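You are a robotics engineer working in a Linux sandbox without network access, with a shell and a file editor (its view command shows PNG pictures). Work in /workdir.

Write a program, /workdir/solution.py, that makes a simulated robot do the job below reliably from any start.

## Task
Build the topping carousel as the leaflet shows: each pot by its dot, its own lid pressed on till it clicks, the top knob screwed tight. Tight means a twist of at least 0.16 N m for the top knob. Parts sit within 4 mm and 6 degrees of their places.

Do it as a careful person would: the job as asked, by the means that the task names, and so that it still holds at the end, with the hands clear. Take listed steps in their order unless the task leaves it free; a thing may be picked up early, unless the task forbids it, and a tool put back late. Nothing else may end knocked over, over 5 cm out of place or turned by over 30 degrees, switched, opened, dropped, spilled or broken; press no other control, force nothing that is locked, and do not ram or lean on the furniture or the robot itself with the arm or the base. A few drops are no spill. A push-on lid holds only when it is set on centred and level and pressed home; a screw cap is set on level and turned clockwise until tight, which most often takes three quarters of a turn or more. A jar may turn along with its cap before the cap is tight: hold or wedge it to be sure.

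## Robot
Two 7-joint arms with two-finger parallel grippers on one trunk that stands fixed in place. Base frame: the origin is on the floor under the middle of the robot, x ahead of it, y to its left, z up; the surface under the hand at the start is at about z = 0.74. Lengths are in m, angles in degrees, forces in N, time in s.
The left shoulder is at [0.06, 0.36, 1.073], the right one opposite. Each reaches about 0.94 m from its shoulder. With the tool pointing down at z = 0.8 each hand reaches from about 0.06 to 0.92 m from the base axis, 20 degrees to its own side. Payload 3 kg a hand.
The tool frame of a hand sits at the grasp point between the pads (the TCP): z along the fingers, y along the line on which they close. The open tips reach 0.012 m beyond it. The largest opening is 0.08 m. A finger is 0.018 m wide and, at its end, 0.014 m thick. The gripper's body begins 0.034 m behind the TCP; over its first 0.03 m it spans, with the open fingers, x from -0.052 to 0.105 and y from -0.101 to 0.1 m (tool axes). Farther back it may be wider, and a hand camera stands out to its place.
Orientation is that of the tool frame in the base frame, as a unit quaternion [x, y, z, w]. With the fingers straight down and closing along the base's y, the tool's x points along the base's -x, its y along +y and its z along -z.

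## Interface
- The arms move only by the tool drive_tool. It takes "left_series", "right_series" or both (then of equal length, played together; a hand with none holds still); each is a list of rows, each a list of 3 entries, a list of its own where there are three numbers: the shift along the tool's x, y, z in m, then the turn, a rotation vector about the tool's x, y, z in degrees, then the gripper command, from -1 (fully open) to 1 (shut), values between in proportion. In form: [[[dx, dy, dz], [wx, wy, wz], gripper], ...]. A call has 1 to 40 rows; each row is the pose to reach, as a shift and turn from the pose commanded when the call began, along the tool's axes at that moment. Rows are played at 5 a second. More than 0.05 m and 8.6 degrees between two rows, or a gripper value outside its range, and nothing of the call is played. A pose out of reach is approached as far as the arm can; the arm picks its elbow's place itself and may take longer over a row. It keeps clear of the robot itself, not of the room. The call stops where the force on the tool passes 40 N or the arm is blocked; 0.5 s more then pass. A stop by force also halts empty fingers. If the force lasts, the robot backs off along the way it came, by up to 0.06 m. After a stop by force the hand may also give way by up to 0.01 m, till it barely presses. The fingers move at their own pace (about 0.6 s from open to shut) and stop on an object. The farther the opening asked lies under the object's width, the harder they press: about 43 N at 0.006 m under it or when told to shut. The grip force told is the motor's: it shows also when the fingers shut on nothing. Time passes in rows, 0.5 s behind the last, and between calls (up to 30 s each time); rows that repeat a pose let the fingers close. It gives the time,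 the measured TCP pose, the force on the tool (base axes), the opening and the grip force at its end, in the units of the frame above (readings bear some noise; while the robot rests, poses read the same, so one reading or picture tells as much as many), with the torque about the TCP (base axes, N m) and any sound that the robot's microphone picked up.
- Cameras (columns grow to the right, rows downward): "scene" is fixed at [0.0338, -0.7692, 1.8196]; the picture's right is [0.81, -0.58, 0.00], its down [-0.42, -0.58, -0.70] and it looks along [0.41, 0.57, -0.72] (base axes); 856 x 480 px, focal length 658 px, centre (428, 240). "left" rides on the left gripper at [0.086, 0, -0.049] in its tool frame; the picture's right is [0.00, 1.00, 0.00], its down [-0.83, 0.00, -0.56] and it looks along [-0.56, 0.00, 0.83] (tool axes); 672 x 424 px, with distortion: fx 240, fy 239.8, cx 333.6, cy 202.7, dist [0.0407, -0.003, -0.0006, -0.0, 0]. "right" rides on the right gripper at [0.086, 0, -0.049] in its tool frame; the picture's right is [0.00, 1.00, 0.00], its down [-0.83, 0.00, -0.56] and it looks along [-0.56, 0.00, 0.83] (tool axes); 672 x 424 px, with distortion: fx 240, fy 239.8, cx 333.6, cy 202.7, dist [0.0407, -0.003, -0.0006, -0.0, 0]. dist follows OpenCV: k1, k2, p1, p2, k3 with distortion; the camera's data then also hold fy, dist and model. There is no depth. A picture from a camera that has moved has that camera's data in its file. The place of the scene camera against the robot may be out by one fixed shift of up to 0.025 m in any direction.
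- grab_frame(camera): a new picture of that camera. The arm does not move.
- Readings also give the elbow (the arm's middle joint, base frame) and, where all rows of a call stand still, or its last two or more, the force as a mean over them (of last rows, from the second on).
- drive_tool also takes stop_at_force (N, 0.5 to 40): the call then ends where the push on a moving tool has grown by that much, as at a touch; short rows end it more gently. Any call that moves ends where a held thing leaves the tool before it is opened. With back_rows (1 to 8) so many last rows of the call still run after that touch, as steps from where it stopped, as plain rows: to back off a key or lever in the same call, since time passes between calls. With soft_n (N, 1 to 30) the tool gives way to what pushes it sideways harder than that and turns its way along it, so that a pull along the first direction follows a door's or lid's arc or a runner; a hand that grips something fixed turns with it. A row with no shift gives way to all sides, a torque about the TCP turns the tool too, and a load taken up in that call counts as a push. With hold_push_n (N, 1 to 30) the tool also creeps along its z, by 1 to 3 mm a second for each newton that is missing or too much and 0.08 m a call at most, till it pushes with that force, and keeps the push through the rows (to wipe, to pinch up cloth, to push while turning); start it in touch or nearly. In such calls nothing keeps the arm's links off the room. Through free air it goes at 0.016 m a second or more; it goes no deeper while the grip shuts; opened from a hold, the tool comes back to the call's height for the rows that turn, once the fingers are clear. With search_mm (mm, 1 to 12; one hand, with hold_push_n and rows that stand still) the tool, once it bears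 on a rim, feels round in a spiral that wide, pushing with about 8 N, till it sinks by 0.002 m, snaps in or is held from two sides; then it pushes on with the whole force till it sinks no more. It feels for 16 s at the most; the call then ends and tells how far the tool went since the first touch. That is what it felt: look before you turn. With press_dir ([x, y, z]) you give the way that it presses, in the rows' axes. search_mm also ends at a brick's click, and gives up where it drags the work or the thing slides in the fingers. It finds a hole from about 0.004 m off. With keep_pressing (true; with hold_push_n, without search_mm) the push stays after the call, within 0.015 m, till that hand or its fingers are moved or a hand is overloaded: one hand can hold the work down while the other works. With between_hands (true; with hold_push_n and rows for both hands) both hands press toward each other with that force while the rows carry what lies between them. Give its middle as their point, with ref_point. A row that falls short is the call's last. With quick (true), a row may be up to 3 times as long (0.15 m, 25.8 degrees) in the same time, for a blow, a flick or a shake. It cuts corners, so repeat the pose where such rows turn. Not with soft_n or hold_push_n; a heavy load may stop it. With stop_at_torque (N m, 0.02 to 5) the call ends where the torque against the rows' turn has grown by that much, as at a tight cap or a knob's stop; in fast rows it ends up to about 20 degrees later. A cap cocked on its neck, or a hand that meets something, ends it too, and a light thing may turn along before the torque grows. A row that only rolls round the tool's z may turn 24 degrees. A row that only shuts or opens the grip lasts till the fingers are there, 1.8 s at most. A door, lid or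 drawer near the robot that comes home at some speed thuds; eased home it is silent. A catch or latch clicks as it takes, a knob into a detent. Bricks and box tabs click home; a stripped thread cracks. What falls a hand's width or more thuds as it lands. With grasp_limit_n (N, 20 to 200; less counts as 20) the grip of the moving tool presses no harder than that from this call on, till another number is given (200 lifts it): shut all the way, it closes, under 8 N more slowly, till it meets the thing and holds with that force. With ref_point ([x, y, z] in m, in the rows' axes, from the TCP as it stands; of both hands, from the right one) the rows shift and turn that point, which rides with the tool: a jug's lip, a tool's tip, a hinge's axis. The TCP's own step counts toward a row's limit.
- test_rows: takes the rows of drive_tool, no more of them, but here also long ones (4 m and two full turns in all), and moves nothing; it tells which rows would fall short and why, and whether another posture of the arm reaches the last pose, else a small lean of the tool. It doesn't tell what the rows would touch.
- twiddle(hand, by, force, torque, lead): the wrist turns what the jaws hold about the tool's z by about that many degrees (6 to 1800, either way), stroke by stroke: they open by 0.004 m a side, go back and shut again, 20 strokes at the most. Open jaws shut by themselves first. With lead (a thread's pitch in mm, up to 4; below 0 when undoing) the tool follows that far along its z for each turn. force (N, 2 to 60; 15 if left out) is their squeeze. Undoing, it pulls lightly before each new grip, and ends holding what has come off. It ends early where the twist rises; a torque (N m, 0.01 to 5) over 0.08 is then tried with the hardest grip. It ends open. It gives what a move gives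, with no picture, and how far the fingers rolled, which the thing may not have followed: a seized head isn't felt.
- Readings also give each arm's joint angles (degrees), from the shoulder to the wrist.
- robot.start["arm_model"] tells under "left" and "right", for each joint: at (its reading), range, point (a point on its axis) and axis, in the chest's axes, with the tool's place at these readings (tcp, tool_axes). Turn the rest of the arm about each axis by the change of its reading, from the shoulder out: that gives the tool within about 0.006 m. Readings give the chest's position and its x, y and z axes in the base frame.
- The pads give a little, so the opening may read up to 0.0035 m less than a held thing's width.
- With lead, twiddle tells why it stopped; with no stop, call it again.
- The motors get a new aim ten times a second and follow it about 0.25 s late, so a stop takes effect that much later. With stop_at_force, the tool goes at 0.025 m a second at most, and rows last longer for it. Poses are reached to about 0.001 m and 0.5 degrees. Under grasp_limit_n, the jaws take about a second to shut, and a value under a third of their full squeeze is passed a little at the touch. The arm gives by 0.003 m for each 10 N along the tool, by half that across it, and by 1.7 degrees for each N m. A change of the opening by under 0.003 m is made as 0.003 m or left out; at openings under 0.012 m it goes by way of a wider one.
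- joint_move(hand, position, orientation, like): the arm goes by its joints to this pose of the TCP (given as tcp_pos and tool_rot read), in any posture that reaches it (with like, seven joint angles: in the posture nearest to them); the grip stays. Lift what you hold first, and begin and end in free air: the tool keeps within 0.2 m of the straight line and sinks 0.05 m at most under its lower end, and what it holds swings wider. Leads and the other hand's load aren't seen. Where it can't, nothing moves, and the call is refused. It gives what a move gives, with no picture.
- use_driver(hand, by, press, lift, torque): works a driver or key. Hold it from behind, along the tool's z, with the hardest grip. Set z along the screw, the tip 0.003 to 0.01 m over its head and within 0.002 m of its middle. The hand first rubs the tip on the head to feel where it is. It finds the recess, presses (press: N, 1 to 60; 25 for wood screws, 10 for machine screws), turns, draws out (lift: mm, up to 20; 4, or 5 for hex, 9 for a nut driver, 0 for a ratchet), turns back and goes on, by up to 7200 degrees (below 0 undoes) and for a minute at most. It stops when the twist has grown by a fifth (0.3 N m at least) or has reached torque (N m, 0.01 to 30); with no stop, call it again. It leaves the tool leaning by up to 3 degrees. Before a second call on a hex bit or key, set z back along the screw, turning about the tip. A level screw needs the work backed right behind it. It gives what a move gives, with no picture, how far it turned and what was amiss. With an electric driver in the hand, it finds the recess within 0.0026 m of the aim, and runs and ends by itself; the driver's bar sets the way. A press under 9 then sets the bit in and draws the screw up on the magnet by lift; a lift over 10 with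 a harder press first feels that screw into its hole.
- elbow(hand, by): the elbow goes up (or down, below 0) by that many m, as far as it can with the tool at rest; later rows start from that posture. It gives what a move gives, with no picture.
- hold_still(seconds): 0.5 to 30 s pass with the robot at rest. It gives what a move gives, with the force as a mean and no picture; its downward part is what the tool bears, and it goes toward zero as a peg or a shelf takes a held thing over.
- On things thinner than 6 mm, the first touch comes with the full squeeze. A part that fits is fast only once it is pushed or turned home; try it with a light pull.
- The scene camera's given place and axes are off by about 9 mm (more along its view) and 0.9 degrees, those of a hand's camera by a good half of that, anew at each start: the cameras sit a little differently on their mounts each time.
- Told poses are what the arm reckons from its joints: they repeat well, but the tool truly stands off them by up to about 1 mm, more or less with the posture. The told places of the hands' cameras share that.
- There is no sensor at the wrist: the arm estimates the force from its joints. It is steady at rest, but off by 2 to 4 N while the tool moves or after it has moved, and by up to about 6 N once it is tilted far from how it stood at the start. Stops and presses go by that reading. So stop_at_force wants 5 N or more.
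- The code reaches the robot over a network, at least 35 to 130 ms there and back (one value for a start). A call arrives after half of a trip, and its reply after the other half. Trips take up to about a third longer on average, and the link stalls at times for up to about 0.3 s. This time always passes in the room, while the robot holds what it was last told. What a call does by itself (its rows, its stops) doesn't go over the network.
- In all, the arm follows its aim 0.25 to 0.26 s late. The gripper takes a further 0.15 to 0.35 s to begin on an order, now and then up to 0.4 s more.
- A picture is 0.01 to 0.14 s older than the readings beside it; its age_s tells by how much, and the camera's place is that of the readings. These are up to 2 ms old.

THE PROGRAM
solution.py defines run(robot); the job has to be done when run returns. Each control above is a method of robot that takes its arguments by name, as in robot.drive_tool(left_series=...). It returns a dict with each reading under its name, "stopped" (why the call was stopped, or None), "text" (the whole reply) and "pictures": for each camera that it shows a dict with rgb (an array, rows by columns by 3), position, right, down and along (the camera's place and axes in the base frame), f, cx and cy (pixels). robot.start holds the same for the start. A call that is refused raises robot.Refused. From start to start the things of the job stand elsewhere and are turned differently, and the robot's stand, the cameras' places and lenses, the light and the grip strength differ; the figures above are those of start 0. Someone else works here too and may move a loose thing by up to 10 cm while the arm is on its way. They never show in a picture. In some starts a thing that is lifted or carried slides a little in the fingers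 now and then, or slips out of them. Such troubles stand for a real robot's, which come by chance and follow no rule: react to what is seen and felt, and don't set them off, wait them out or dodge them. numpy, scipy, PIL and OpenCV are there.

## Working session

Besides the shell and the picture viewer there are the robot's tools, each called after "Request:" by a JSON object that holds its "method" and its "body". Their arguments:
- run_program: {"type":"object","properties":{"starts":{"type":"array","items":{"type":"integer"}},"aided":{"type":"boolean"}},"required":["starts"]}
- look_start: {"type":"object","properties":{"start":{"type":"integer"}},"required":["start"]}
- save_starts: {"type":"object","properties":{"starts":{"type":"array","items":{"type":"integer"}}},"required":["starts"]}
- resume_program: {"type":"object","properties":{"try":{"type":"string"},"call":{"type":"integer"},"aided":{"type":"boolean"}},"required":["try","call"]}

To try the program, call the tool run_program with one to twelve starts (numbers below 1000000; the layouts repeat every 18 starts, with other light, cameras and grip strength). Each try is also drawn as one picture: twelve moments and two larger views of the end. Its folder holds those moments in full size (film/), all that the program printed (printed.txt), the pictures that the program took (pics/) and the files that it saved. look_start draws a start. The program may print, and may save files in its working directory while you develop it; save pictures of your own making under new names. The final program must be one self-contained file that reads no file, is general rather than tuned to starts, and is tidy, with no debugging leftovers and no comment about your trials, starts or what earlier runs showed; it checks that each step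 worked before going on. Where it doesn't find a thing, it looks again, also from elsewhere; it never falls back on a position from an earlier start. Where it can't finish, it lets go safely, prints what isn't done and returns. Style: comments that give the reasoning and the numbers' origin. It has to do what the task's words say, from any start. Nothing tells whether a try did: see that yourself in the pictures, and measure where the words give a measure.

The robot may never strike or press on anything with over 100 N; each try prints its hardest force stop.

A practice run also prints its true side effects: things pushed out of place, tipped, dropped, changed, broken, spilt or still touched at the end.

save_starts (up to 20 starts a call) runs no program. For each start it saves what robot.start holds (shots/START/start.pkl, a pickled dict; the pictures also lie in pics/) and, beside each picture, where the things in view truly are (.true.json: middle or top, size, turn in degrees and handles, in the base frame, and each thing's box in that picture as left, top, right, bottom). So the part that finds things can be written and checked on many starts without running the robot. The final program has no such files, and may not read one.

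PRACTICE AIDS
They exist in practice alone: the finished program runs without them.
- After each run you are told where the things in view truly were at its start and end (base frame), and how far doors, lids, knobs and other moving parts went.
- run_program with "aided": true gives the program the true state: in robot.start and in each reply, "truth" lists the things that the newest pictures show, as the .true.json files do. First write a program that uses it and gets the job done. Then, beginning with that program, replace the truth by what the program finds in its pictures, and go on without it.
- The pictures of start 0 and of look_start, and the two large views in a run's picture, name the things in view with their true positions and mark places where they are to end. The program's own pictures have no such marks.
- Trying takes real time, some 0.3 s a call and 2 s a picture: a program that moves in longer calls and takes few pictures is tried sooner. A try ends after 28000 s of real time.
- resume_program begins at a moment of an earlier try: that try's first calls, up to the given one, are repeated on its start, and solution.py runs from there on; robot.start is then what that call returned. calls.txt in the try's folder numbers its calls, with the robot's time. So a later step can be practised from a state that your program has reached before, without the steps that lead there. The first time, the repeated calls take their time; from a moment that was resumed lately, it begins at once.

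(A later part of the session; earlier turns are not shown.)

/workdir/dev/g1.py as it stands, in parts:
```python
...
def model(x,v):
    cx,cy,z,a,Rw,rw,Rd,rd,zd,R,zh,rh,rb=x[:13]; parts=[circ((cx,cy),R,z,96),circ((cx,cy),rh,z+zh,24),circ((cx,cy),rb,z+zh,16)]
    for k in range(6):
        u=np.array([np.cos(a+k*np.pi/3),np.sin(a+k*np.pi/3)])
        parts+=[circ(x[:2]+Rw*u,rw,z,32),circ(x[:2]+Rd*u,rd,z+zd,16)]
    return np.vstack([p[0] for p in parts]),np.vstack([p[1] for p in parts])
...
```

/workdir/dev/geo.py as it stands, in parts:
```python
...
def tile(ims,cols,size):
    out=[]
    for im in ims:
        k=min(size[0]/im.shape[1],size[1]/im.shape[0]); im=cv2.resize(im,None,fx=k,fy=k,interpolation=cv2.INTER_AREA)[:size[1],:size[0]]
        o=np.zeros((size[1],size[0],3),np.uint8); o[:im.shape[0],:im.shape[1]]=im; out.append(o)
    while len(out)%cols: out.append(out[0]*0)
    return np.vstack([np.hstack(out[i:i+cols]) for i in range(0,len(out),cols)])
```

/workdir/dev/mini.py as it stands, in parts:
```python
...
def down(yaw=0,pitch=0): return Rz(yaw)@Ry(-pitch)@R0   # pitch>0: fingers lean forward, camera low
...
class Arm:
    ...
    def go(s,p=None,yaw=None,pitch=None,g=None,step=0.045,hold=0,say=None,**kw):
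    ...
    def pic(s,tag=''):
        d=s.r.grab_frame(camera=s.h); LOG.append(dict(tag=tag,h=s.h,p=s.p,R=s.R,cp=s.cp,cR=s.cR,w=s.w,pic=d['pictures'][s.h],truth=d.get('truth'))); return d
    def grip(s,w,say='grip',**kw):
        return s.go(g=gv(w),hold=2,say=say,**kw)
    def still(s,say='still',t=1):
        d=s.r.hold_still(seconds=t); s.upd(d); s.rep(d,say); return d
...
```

View /workdir/dev/m.png

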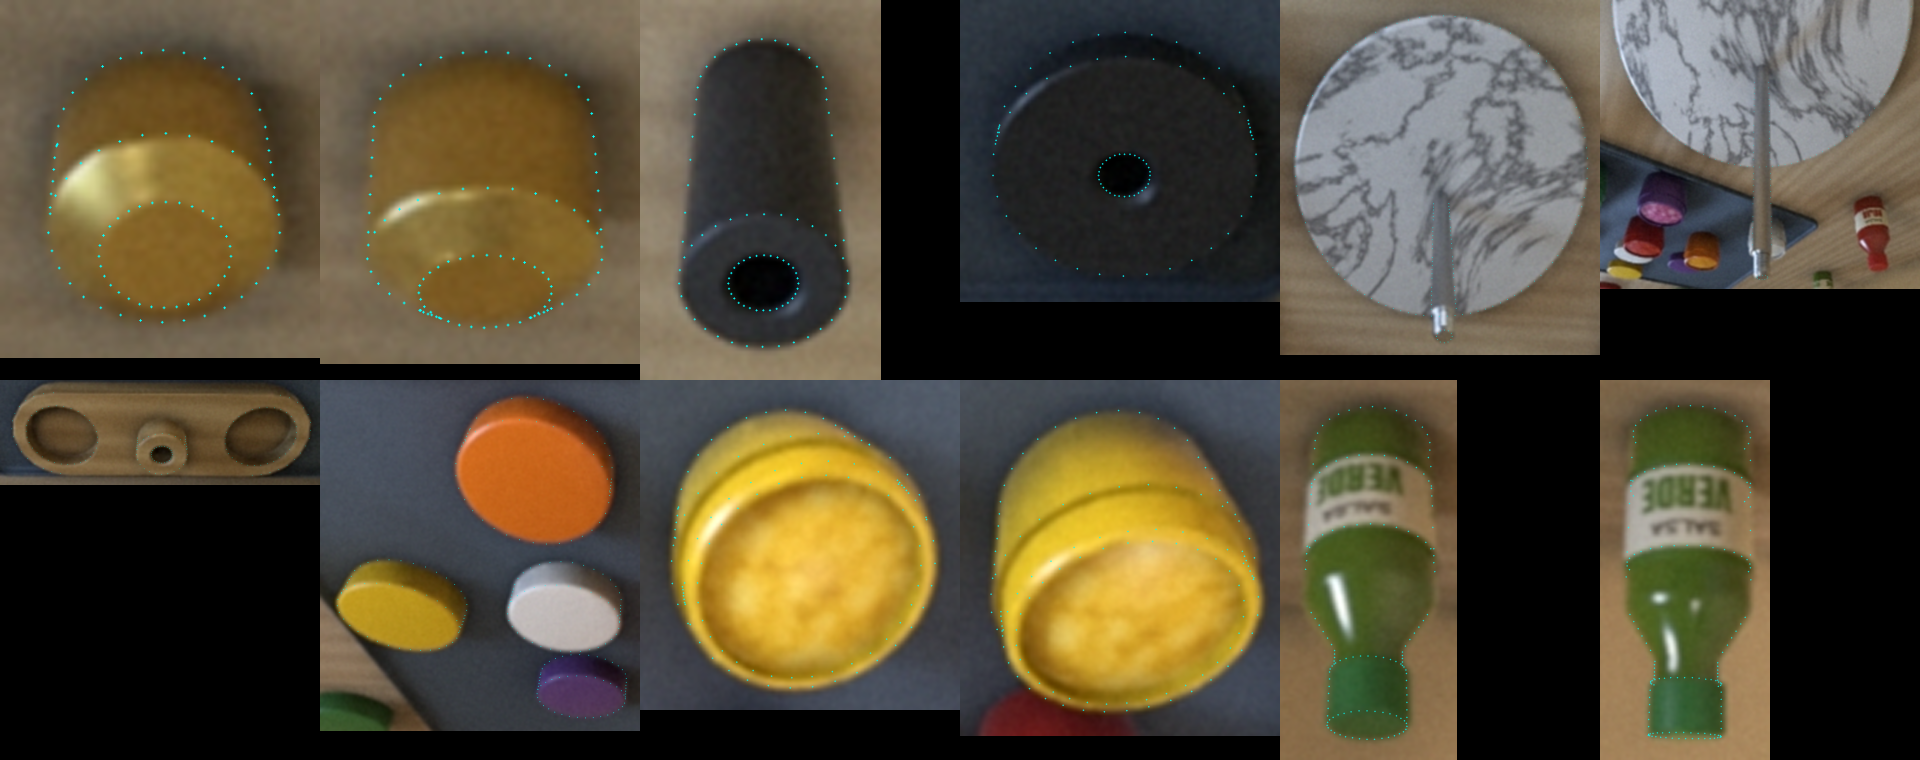

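```bash
cd /workdir; cat dev/mini.py > solution.py; cat >> solution.py <<'E'
S=np.array([0.6213,0.129])
def P(xy,z): return np.array([xy[0],xy[1],z])
def thread(L,tag,under,zend,err=(0,0)):
    # under: part bottom below TCP
    L.go(P(S+err,0.919+under+0.01),hold=1); L.pic(tag+' above')
    d=L.go(P(S+err,max(0.919+under-0.03,zend)),step=0.002,stop_at_force=6,say=tag+' enter')
    if d['stopped'] and L.cp[2]>0.919+under-0.02:
        d=L.go(hold=1,hold_push_n=10,search_mm=4,press_dir=(L.cR.T@[0,0,-1]).tolist(),say='search')
    L.pic(tag+' entered')
    d=L.go(P(L.cp,zend),step=0.004,stop_at_force=8,say=tag+' lower'); L.pic(tag+' low')
def main(robot):
    L=Arm(robot,'left')
    L.go([0.6,0.4,1.0],0,0)
    L.go([0.56,0.555,0.80]); L.grip(0)
    L.go([0.48,0.555,0.765]); L.go([0.48,0.555,0.75],step=0.001,stop_at_force=5,say='tray floor?'); L.go(P(L.cp,0.8))
    L.go([0.56,0.587,0.77]); L.go([0.56,0.587,0.75],step=0.001,stop_at_force=5,say='rim?'); L.pic('rim'); L.go(P(L.cp,0.8))
    L.go([0.6,0.45,0.95],-170,0,g=-1)
    c=[0.7649,0.5476]
    L.go(P(c,0.83),-170,-40); L.pic('ring'); L.grip(0.07); L.go(P(c,0.775)); L.go(P(c,0.7605),step=0.002,stop_at_force=5,say='ring down'); L.pic('ring'); L.grip(0); L.pic('ring held')
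    under=L.cp[2]-0.744
    L.go(P(c,0.96)); L.pic('ring held'); L.go(P(S,0.96),-195); print(L.d['left_joint angles'])
    thread(L,'ring',under,0.826); L.grip(0.07); L.still(); L.pic('ring placed'); L.go(P(S,0.97))
    c=[0.6047,0.4074]
    L.go(P(c,0.97),-180); L.go(P(c,0.84)); L.pic('tt'); L.go(P(c,0.7765),step=0.02,hold=1); L.grip(0); L.pic('tt held'); under=L.cp[2]-0.744
    L.go(P(c,0.98)); L.pic('tt held'); L.go(P(S,0.98)); print(L.d['left_joint angles'])
    thread(L,'tt',under,0.826); L.grip(0.06); L.still(); L.pic('tt placed'); L.go(P(S,0.98))
    L.go([0.55,0.1,1.0],-90,0); L.go([0.55,0.1,1.0],0,0); print(L.d['left_joint angles'])
    # yellow pot
    c=[0.5200,-0.1445]
    L.go(P(c,0.9),-45); L.grip(0.07); L.go(P(c,0.83)); L.pic('pot'); L.go(P(c,0.778),step=0.02,hold=1); L.grip(0); L.pic('pot held'); under=L.cp[2]-0.744
    w=S+0.087*np.array([np.cos(np.radians(210)),np.sin(np.radians(210))])
    L.go(P(c,0.88)); L.go(P(w,0.88),30); L.pic('pot above'); L.go(P(w,0.79+under+0.004),hold=1); L.pic('pot above')
    L.go(P(w,0.775+under),step=0.0015,stop_at_force=5,say='pot down'); print(under); L.pic('pot in'); L.grip(0.07); L.go(P(w,0.88)); L.pic('pot placed')
    c=[0.6025,-0.3085]
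    L.go(P([0.58,-0.2],0.88),-45); L.go(P(c,0.83),-45,15,say='lid reach')
    L.go(P([0.58,-0.2],0.88),-45,0)
    c=[0.520,-0.2265]
    L.go(P(c,0.82),-45,0); L.grip(0.075); L.pic('lid'); L.go(P(c,0.76),step=0.02,hold=1); L.grip(0); L.pic('lid held')
    L.go(P(c,0.88)); L.go(P(w,0.88),30); L.pic('lid above'); L.go(P(w,0.845),hold=1); L.pic('lid above')
    L.go(P(w,0.82),step=0.001,stop_at_force=6,say='lid touch'); L.pic('lid touch')
    for f in (8,14,20,26): L.go(hold=5,hold_push_n=f,say=f'push {f}')
    L.pic('lid pressed'); L.grip(0.075); L.go(P(w,0.88)); L.pic('lid placed')
E
```

```text
(no output)
```

Request:
{"method": "run_program", "body": {"starts": [0]}}

```text
start 0: the program ran to its end; ended at 132 s after 95 calls; force stops 0; side effects: none; picture: runs/008_start0/film.png
truly, at the start (base frame, m): marble foot middle [0.622, 0.129, 0.829], turned 70.0 degrees; bearing ring middle [0.766, 0.548, 0.75], turned -90.0 degrees; turntable middle [0.606, 0.408, 0.764], turned -90.0 degrees; salsa pot middle [0.603, -0.144, 0.765], turned -90.0 degrees; sour cream pot middle [0.747, -0.064, 0.765], turned 23.0 degrees; guacamole pot middle [0.521, -0.062, 0.765], turned -90.0 degrees; cheese dip pot middle [0.685, -0.144, 0.765], turned -90.0 degrees; pickled onion pot middle [0.602, -0.049, 0.765], turned 31.0 degrees; sweet corn pot middle [0.521, -0.144, 0.765], turned -90.0 degrees; spacer column middle [0.406, 0.632, 0.77], turned -39.0 degrees; bottle tier middle [0.773, 0.39, 0.759], turned -90.0 degrees; red sauce bottle middle [0.833, 0.039, 0.785], turned -138.0 degrees; green sauce bottle middle [0.934, -0.163, 0.785], turned -77.0 degrees; red lid middle [0.589, -0.446, 0.747], turned -128.0 degrees; white lid middle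 [0.603, -0.226, 0.751], turned -90.0 degrees; green lid middle [0.738, -0.401, 0.747], turned -67.0 degrees
truly, at the end (base frame, m): marble foot middle [0.622, 0.129, 0.829], turned 70.0 degrees; bearing ring middle [0.623, 0.13, 0.77], turned -115.0 degrees; turntable middle [0.606, 0.408, 0.764], turned -90.0 degrees; salsa pot middle [0.603, -0.144, 0.765], turned -90.0 degrees; sour cream pot middle [0.747, -0.064, 0.765], turned 23.0 degrees; guacamole pot middle [0.521, -0.062, 0.765], turned -90.0 degrees; cheese dip pot middle [0.685, -0.144, 0.765], turned -90.0 degrees; pickled onion pot middle [0.602, -0.049, 0.765], turned 31.0 degrees; sweet corn pot middle [0.546, 0.084, 0.785], turned -9.0 degrees; spacer column middle [0.406, 0.632, 0.77], turned -39.0 degrees; bottle tier middle [0.773, 0.39, 0.759], turned -90.0 degrees; red sauce bottle middle [0.833, 0.039, 0.785], turned -138.0 degrees; green sauce bottle middle [0.934, -0.163, 0.785], turned -77.0 degrees; red lid middle [0.589, -0.446, 0.747], turned -128.0 degrees; white lid middle [0.603, -0.226, 0.751], turned -90.0 degrees; green lid middle [0.738, -0.401, 0.747], turned -67.0 degrees
768 -0.1739  0.8805] F [-1.5, -0.2, -0.2] T [-0.15, -0.17, 0.12] w 0.0701 gf 0.2 left hand out of reach, approached as far as the arm can: row 1 (row 1: the arm would meet the other arm; short by 0.005 m and 1.0 degrees)
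 left t 106.7 cmd [ 0.52   -0.2265  0.82  ] -> [ 0.5768 -0.1739  0.8804] F [-1.5, -0.1, 0.1] T [-0.16, -0.18, 0.12] w 0.0701 gf 0.0 left hand out of reach, approached as far as the arm can: row 1 (row 1: the arm would meet the other arm; short by 0.033 m and 2.0 degrees)
grip left t 108.0 cmd [ 0.5768 -0.1739  0.8804] -> [ 0.5768 -0.1738  0.8805] F [-2.4, -0.3, -0.1] T [-0.14, -0.24, 0.14] w 0.0751 gf 0.2 left hand out of reach, approached as far as the arm can: row 1 (row 1: the arm would meet the other arm; short by 0.0 m and 5.0 degrees)
 left t 108.9 cmd [ 0.52   -0.2265  0.76  ] -> [ 0.5768 -0.1738  0.8804] F [-2.4, -0.1, -0.1] T [-0.15, -0.23, 0.15] w 0.0751 gf 0.1 left hand out of reach, approached as far as the arm can: row 1 (row 1: the arm would meet the other arm; short by 0.018 m and 1.0 degrees)
grip left t 110.5 cmd [ 0.5768 -0.1738  0.8804] -> [ 0.5769 -0.1738  0.8804] F [-2.3, -0.4, 0.2] T [-0.12, -0.24, 0.16] w 0.0 gf 27.9 left hand out of reach, approached as far as the arm can: row 1 (row 1: the arm would meet the other arm; short by 0.0 m and 5.0 degrees)
 left t 111.3 cmd [ 0.52   -0.2265  0.88  ] -> [ 0.5769 -0.1738  0.8804] F [-2.1, -0.4, 0.2] T [-0.14, -0.21, 0.16] w 0.0 gf 27.8 left hand out of reach, approached as far as the arm can: row 1 (row 1: the arm would meet the other arm; short by 0.039 m and 3.0 degrees)
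lid touch left t 121.1 cmd [0.546  0.0855 0.82  ] -> [0.5457 0.0848 0.8209] F [-2.8, -1.0, 1.0] T [0.01, -0.25, 0.16] w 0.0 gf 27.4 
push 8 left t 123.0 cmd [0.546  0.0855 0.82  ] -> [0.5456 0.0848 0.8191] F [-4.8, -1.1, 7.7] T [0.01, -0.2, 0.13] w 0.0 gf 27.3 
push 14 left t 124.8 cmd [0.5456 0.0848 0.8191] -> [0.5456 0.0849 0.819 ] F [-6.2, -0.7, 12.9] T [-0.02, -0.12, 0.14] w 0.0 gf 27.3 
push 20 left t 126.5 cmd [0.5456 0.0849 0.819 ] -> [0.5456 0.0849 0.819 ] F [-8.3, -0.2, 20.1] T [-0.02, -0.08, 0.12] w 0.0 gf 27.7 
push 26 left t 128.3 cmd [0.5456 0.0849 0.819 ] -> [0.5456 0.0849 0.819 ] F [-10.4, -0.1, 27.4] T [0.05, -0.03, 0.12] w 0.0 gf 27.9 
grip left t 131.1 cmd [0.5456 0.0849 0.819 ] -> [0.5456 0.085  0.8191] F [-2.0, -1.8, 0.1] T [0.06, -0.18, 0.18] w 0.0755 gf 0.0 
 left t 132.1 cmd [0.546  0.0855 0.88  ] -> [0.5458 0.0861 0.8699] F [-0.4, -0.4, 0.3] T [-0.17, 0.06, 0.04] w 0.0755 gf 0.1
```

```bash
cd /workdir; cut -c1-380 runs/008_start0/printed.txt | head -32; cat > dev/logm.py <<'E'
import sys,pickle,cv2,numpy as np
sys.path.insert(0,'dev')
from geo import tile
L=pickle.load(open(sys.argv[1]+'/log.pkl','rb')); idx=eval(sys.argv[2]) if len(sys.argv)>2 else range(len(L)); cols=int(sys.argv[3]) if len(sys.argv)>3 else 5
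ims=[]
for i in idx:
    if i>=len(L): break
    im=L[i]['pic']['rgb'][::-1,::-1,::-1].copy(); cv2.putText(im,f"{i} {L[i]['tag']}",(5,415),0,0.9,(0,255,0),2); ims.append(im)
w=min(1900//cols,672)
cv2.imwrite('dev/m.png',tile(ims,cols,(w,w*424//672)))
E
python3 dev/logm.py runs/008_start0
```

```text
grip left t 7.0 cmd [0.56  0.555 0.8  ] -> [0.5604 0.5541 0.8004] F [-1.3, -2.5, 1.1] T [0.08, -0.16, 0.21] w 0.0 gf 29.6 
tray floor? left t 9.9 cmd [0.48  0.555 0.75 ] -> [0.4801 0.5548 0.7608] F [-1.7, -1.2, -0.3] T [-0.12, -0.25, 0.05] w 0.0 gf 29.3 stopped in row 7 (left hand): touch
rim? left t 15.1 cmd [0.56  0.587 0.75 ] -> [0.5607 0.5865 0.7608] F [-1.5, -2.2, 0.7] T [0.0, -0.13, -0.02] w 0.0 gf 29.4 stopped in row 13 (left hand): touch
grip left t 25.1 cmd [0.7649 0.5476 0.83  ] -> [0.7652 0.5474 0.8303] F [-2.1, -3.8, 0.1] T [-0.02, -0.1, 0.38] w 0.0701 gf 0.0 
ring down left t 28.3 cmd [0.7649 0.5476 0.7605] -> [0.7655 0.5468 0.7636] F [-2.2, -2.9, -0.3] T [0.1, -0.08, 0.39] w 0.0701 gf 0.1 stopped in row 8 (left hand): touch
grip left t 30.0 cmd [0.7649 0.5476 0.7636] -> [0.7651 0.5469 0.7636] F [-2.8, -3.6, 0.1] T [0.14, -0.05, 0.41] w 0.0516 gf 43.2 
[55.4, 15.9, -37.3, 137.3, -24.2, -11.0, -146.7]
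ring enter left t 40.2 cmd [0.6213 0.129  0.9086] -> [0.6218 0.1292 0.9081] F [-2.6, -4.0, 1.8] T [0.1, 0.12, 0.59] w 0.0516 gf 42.8 
ring lower left t 45.1 cmd [0.6213 0.129  0.826 ] -> [0.6212 0.1292 0.8259] F [-2.1, -1.7, 1.3] T [0.11, 0.03, 0.61] w 0.0516 gf 43.0 
grip left t 46.7 cmd [0.6213 0.129  0.826 ] -> [0.621  0.1287 0.8258] F [-2.7, -4.0, 1.4] T [0.09, 0.05, 0.6] w 0.0696 gf 0.1 
still left t 48.3 cmd None -> [0.621  0.1287 0.8258] F [-2.4, -3.9, 1.4] T [0.09, 0.07, 0.58] w 0.0696 gf 0.0 
 left t 54.6 cmd [0.6047 0.4074 0.7765] -> [0.6052 0.4073 0.8379] F [-2.4, -4.2, -0.2] T [0.05, 0.0, 0.48] w 0.0696 gf 0.0 left hand out of reach, approached as far as the arm can: row 1 (row 1: joint 6 at its end (1 is at the shoulder); short by 0.015 m and 0.0 degrees)
grip left t 55.8 cmd [0.6052 0.4073 0.8379] -> [0.6052 0.4072 0.8379] F [-2.3, -4.0, -0.2] T [0.03, 0.01, 0.46] w 0.0 gf 30.1 
[92.0, 26.8, -62.8, 134.3, 38.5, -0.3, -179.6]
tt enter left t 68.2 cmd [0.6213 0.129  0.9829] -> [0.6217 0.1287 0.9837] F [-2.5, -1.9, 0.6] T [0.0, 0.03, 0.36] w 0.0 gf 30.6 
tt lower left t 71.9 cmd [0.6213 0.129  0.826 ] -> [0.6219 0.1277 0.9336] F [-2.5, -3.2, 0.3] T [0.04, 0.0, 0.46] w 0.0 gf 30.5 stopped in row 15 (left hand): touch
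grip left t 73.7 cmd [0.6213 0.129  0.9336] -> [0.6214 0.1286 0.9334] F [-2.2, -3.1, 0.0] T [0.03, -0.01, 0.47] w 0.0598 gf 0.1 
still left t 75.3 cmd None -> [0.6214 0.1286 0.9334] F [-2.2, -3.1, 0.0] T [0.03, -0.01, 0.46] w 0.0598 gf 0.1 
[104.3, 60.1, -94.0, 117.4, 61.7, 80.2, -11.6]
grip left t 86.1 cmd [ 0.52   -0.1445  0.9   ] -> [ 0.5201 -0.1453  0.9001] F [-0.7, -0.9, -1.2] T [-0.14, -0.15, 0.11] w 0.0699 gf 0.1 
grip left t 90.8 cmd [ 0.52   -0.1445  0.778 ] -> [ 0.5198 -0.1455  0.7781] F [-1.4, -1.6, -0.2] T [0.04, -0.14, 0.03] w 0.0504 gf 43.1 
pot down left t 99.2 cmd [0.546  0.0855 0.809 ] -> [0.5466 0.0849 0.809 ] F [-1.1, -1.0, -1.0] T [-0.04, -0.1, 0.2] w 0.0501 gf 41.7 
0.03400000000000003
grip left t 100.7 cmd [0.546  0.0855 0.809 ] -> [0.5466 0.0849 0.809 ] F [-1.2, -1.0, -0.1] T [-0.05, -0.1, 0.21] w 0.0701 gf 0.1 
 left t 104.3 cmd [ 0.58 -0.2   0.88] -> [ 0.5771 -0.1738  0.8803] F [-1.6, -0.2, -0.2] T [-0.16, -0.18, 0.13] w 0.0701 gf 0.1 left hand out of reach, approached as far as the arm can: row 10 (row 10: the arm would meet the other arm; short by 0.026 m and 7.0 degrees)
lid reach left t 105.1 cmd [ 0.6025 -0.3085  0.83  ] -> [ 0.5768 -0.1739  0.8805] F [-1.4, -0.2, 0.0] T [-0.14, -0.17, 0.13] w 0.0701 gf 0.0 left hand out of reach, approached as far as the arm can: row 1 (row 1: the arm would meet the other arm; short by 0.037 m and 4.0 degrees)
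 left t 105.9 cmd [ 0.58 -0.2   0.88] -> [ 0.5768 -0.1739  0.8805] F [-1.5, -0.2, -0.2] T [-0.15, -0.17, 0.12] w 0.0701 gf 0.2 left hand out of reach, approached as far as the arm can: row 1 (row 1: the arm would meet the other arm; short by 0.005 m and 1.0 degrees)
 left t 106.7 cmd [ 0.52   -0.2265  0.82  ] -> [ 0.5768 -0.1739  0.8804] F [-1.5, -0.1, 0.1] T [-0.16, -0.18, 0.12] w 0.0701 gf 0.0 left hand out of reach, approached as far as the arm can: row 1 (row 1: the arm would meet the other arm; short by 0.033 m and 2.0 degrees)
grip left t 108.0 cmd [ 0.5768 -0.1739  0.8804] -> [ 0.5768 -0.1738  0.8805] F [-2.4, -0.3, -0.1] T [-0.14, -0.24, 0.14] w 0.0751 gf 0.2 left hand out of reach, approached as far as the arm can: row 1 (row 1: the arm would meet the other arm; short by 0.0 m and 5.0 degrees)
 left t 108.9 cmd [ 0.52   -0.2265  0.76  ] -> [ 0.5768 -0.1738  0.8804] F [-2.4, -0.1, -0.1] T [-0.15, -0.23, 0.15] w 0.0751 gf 0.1 left hand out of reach, approached as far as the arm can: row 1 (row 1: the arm would meet the other arm; short by 0.018 m and 1.0 degrees)
grip left t 110.5 cmd [ 0.5768 -0.1738  0.8804] -> [ 0.5769 -0.1738  0.8804] F [-2.3, -0.4, 0.2] T [-0.12, -0.24, 0.16] w 0.0 gf 27.9 left hand out of reach, approached as far as the arm can: row 1 (row 1: the arm would meet the other arm; short by 0.0 m and 5.0 degrees)
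 left t 111.3 cmd [ 0.52   -0.2265  0.88  ] -> [ 0.5769 -0.1738  0.8804] F [-2.1, -0.4, 0.2] T [-0.14, -0.21, 0.16] w 0.0 gf 27.8 left hand out of reach, approached as far as the arm can: row 1 (row 1: the arm would meet the other arm; short by 0.039 m and 3.0 degrees)
```

View /workdir/dev/m.png

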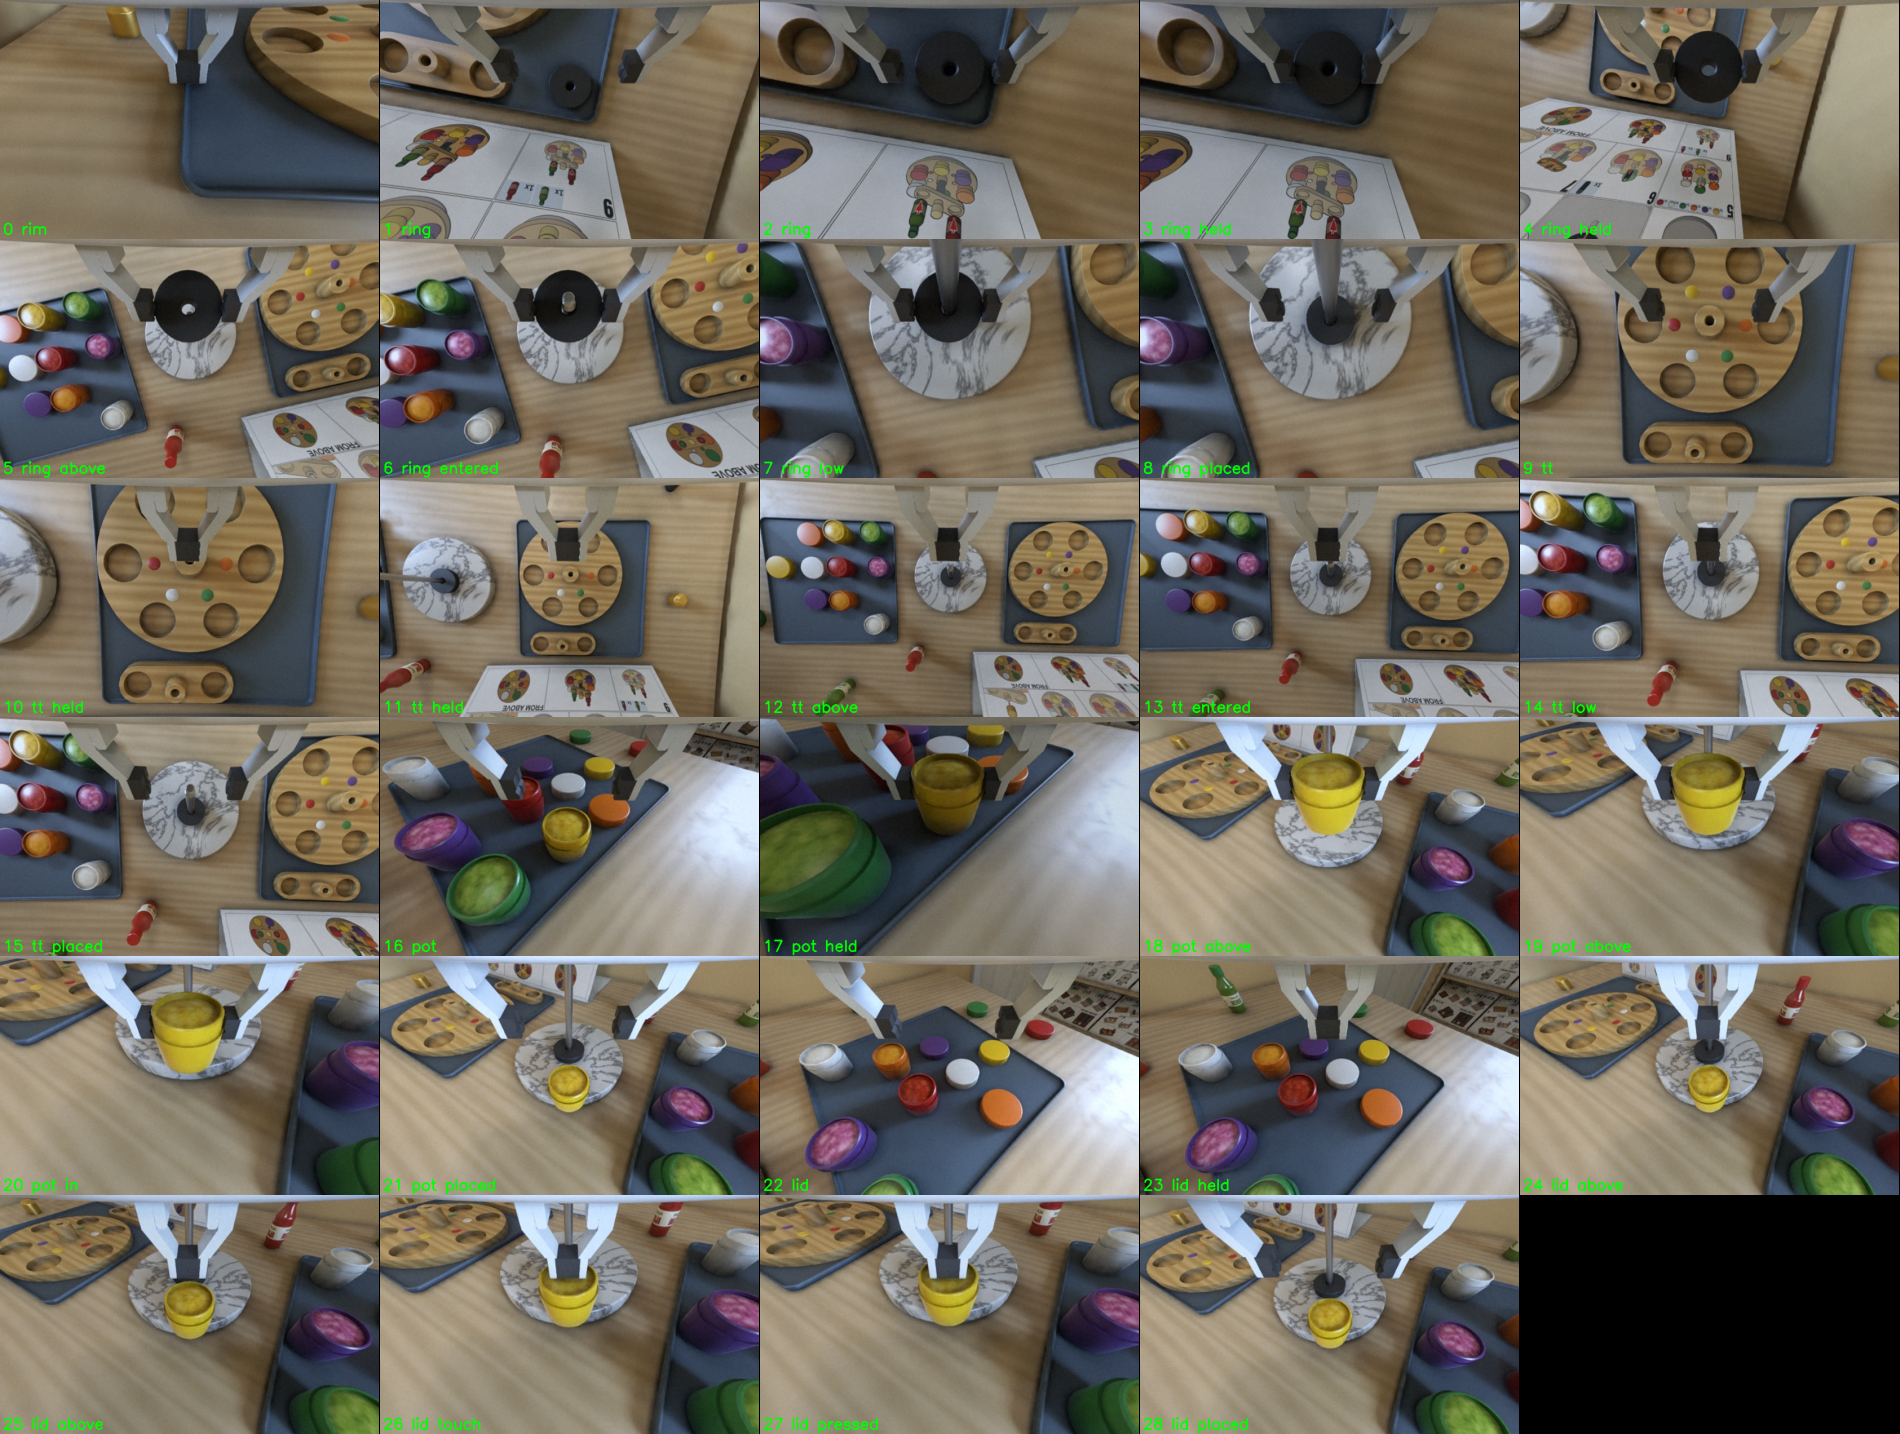

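```bash
cd /workdir/dev; cat > kin.py <<'E'
import numpy as np
from scipy.spatial.transform import Rotation as Rot
class Chain:
    def __init__(s,model,chest):
        s.at=np.radians(model['at']); s.lim=np.radians(model['range']); s.pt=np.array(model['point'])+chest; s.ax=np.array(model['axis']); s.ax/=np.linalg.norm(s.ax,axis=1)[:,None]
        s.tcp=np.array(model['tcp'])+chest; s.R=Rot.from_matrix(np.array(model['tool_axes']).T).as_matrix()
    def fk(s,q):
        n=len(q); R=np.tile(np.eye(3),(n,1,1)); t=np.zeros((n,3)); pts=[];axs=[]
        for i in range(7):
            pts.append(R@s.pt[i]+t); axs.append(R@s.ax[i])
            Ri=Rot.from_rotvec(np.outer(q[:,i]-s.at[i],s.ax[i])).as_matrix()
            t=t+np.einsum('nij,nj->ni',R,s.pt[i]-Ri@s.pt[i]); R=R@Ri
        return R@s.tcp+t,R@s.R,np.stack(pts,1),np.stack(axs,1)
    def ik(s,P,Rm,yaw):
        sg=-s.ax[0,2]; az=np.arctan2(P[:,1]-s.pt[0,1],P[:,0]-s.pt[0,0])
        q=np.tile(np.radians([0,30,0,110,0,40,0.]),(len(P),1)); q[:,0]=-sg*az; q[:,6]=sg*(np.radians(yaw)-az)
        for it in range(30):
            p,R,pts,axs=s.fk(q); e=np.c_[P-p,0.2*Rot.from_matrix(Rm@R.transpose(0,2,1)).as_rotvec()]
            J=np.concatenate([np.cross(axs,p[:,None]-pts),0.2*axs],2).transpose(0,2,1); J[:,:,2]=0
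            dq=np.einsum('nji,nj->ni',J,np.linalg.solve(J@J.transpose(0,2,1)+(1e-3 if it<15 else 2e-5)*np.eye(6),e[...,None])[...,0])
            q+=dq/np.maximum(1,abs(dq).max(1)/0.3)[:,None]; q[:,3]=np.maximum(q[:,3],np.radians(28))
        return np.degrees(q),np.linalg.norm(e,axis=1),pts
E
cat > k1.py <<'E'
import pickle,time
from kin import *
from mini import down
np.set_printoptions(precision=0,suppress=True,linewidth=170)
d=pickle.load(open('../shots/0/start.pkl','rb'))
C={h:Chain(d['arm_model'][h],np.array(d['chest position'])) for h in('left','right')}
def t(h,p,yaws,pitches):
    for y in yaws:
      for pt in pitches:
        q,e,_=C[h].ik(np.array([p]),down(y,pt)[None],np.array([y])); print(h,p,y,pt,q[0],round(e[0]*1000,1))
for p in ([0.606,0.408,0.777],[0.656,0.608,0.777],[0.632,0,0.82],[0.632,0,0.97],[0.68,0.3,0.82],[0.587,0.178,0.82]): t('left',p,(-100,-130,-150,60,100),(-38,))
t('right',[0.934,-0.163,0.815],(12,),(30,40,50,60)); t('left',[0.842,0.796,0.795],(29,29-180),(0,)); t('left',[0.842,0.796,0.795],(29,),(35,45,55))
E
python3 k1.py
```

```text
left [0.606, 0.408, 0.777] -100 -38 [  2.  33.   0. 122. -67.  41. -40.] 0.0
left [0.606, 0.408, 0.777] -130 -38 [  -3.   30.    0.  126. -100.   27.  -39.] 0.0
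left [0.606, 0.408, 0.777] -150 -38 [  -7.   31.    0.  125. -128.   18.  -32.] 0.0
left [0.606, 0.408, 0.777] 60 -38 [-13.  41.   0. 104.  30.  66.  27.] 0.0
left [0.606, 0.408, 0.777] 100 -38 [-13.  34.   0. 119.  58.  46.  38.] 0.0
left [0.656, 0.608, 0.777] -100 -38 [-19.  41.   0. 108. -74.  34. -54.] 0.0
left [0.656, 0.608, 0.777] -130 -38 [ -25.   41.    0.  108. -106.   16.  -54.] 0.0
left [0.656, 0.608, 0.777] -150 -38 [ -18.   45.    0.  121.   18.  -24. -187.] 0.0
left [0.656, 0.608, 0.777] 60 -38 [-28.  62.   0.  64.  19.  88.  25.] 0.0
left [0.656, 0.608, 0.777] 100 -38 [-31.  50.   0.  89.  40.  63.  44.] 0.0
left [0.632, 0, 0.82] -100 -38 [ 41.  53.   0.  75. -33.  76. -44.] 0.0
left [0.632, 0, 0.82] -130 -38 [ 40.  44.   0.  94. -50.  54. -56.] 0.0
left [0.632, 0, 0.82] -150 -38 [ 37.  40.   0. 103. -63.  40. -62.] 0.0
left [0.632, 0, 0.82] 60 -38 [24. 45.  0. 91. 46. 58. 54.] 0.0
left [0.632, 0, 0.82] 100 -38 [ 30.  38.   0. 106.  74.  29.  65.] 0.0
left [0.632, 0, 0.97] -100 -38 [ 41.  41.   0.  74. -32.  87. -51.] 0.0
left [0.632, 0, 0.97] -130 -38 [ 41.  29.   0.  95. -43.  64. -66.] 0.0
left [0.632, 0, 0.97] -150 -38 [ 38.  24.   0. 106. -51.  47. -77.] 0.0
left [0.632, 0, 0.97] 60 -38 [23. 31.  0. 92. 41. 68. 63.] 0.0
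left [0.632, 0, 0.97] 100 -38 [ 29.  21.   0. 111.  56.  35.  85.] 0.0
left [0.68, 0.3, 0.82] -100 -38 [ 13.  37.   0. 105. -50.  53. -49.] 0.0
left [0.68, 0.3, 0.82] -130 -38 [  9.  33.   0. 115. -74.  33. -56.] 0.0
left [0.68, 0.3, 0.82] -150 -38 [  5.  32.   0. 117. -94.  21. -57.] 0.0
left [0.68, 0.3, 0.82] 60 -38 [-3. 45.  0. 91. 33. 71. 39.] 0.0
left [0.68, 0.3, 0.82] 100 -38 [ -1.  35.   0. 110.  58.  46.  52.] 0.0
left [0.587, 0.178, 0.82] -100 -38 [ 28.  32.   0. 114. -44.  57. -39.] 0.0
left [0.587, 0.178, 0.82] -130 -38 [ 25.  27.   0. 125. -68.  40. -46.] 0.0
left [0.587, 0.178, 0.82] -150 -38 [ 21.  25.   0. 128. -88.  29. -48.] 0.0
left [0.587, 0.178, 0.82] 60 -38 [ 10.  32.   0. 113.  43.  58.  39.] 0.0
left [0.587, 0.178, 0.82] 100 -38 [ 14.  26.   0. 126.  76.  35.  47.] 0.0
right [0.934, -0.163, 0.815] 12 30 [13. 86.  0. 28. -1. 39.  1.] 119.6
right [0.934, -0.163, 0.815] 12 40 [13. 80.  0. 42. -1. 18.  2.] 0.0
right [0.934, -0.163, 0.815] 12 50 [12. 80.  0. 48. -5.  3.  5.] 0.0
right [0.934, -0.163, 0.815] 12 60 [ 15.  86.   0.  42.  20.  -8. -19.] 0.2
left [0.842, 0.796, 0.795] 29 0 [-29.  87.   0.  28.   0.  96.  -0.] 494.1
left [0.842, 0.796, 0.795] -151 0 [ -29.   88.    0.   28.    0.   96. -180.] 493.9
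left [0.842, 0.796, 0.795] 29 35 [-29.  92.   0.  28.   0.  33.  -0.] 53.2
left [0.842, 0.796, 0.795] 29 45 [-29.  83.   0.  41.   0.  11.  -0.] 0.0
left [0.842, 0.796, 0.795] 29 55 [-29.  87.   0.  41.   2.  -2.  -2.] 0.0
```

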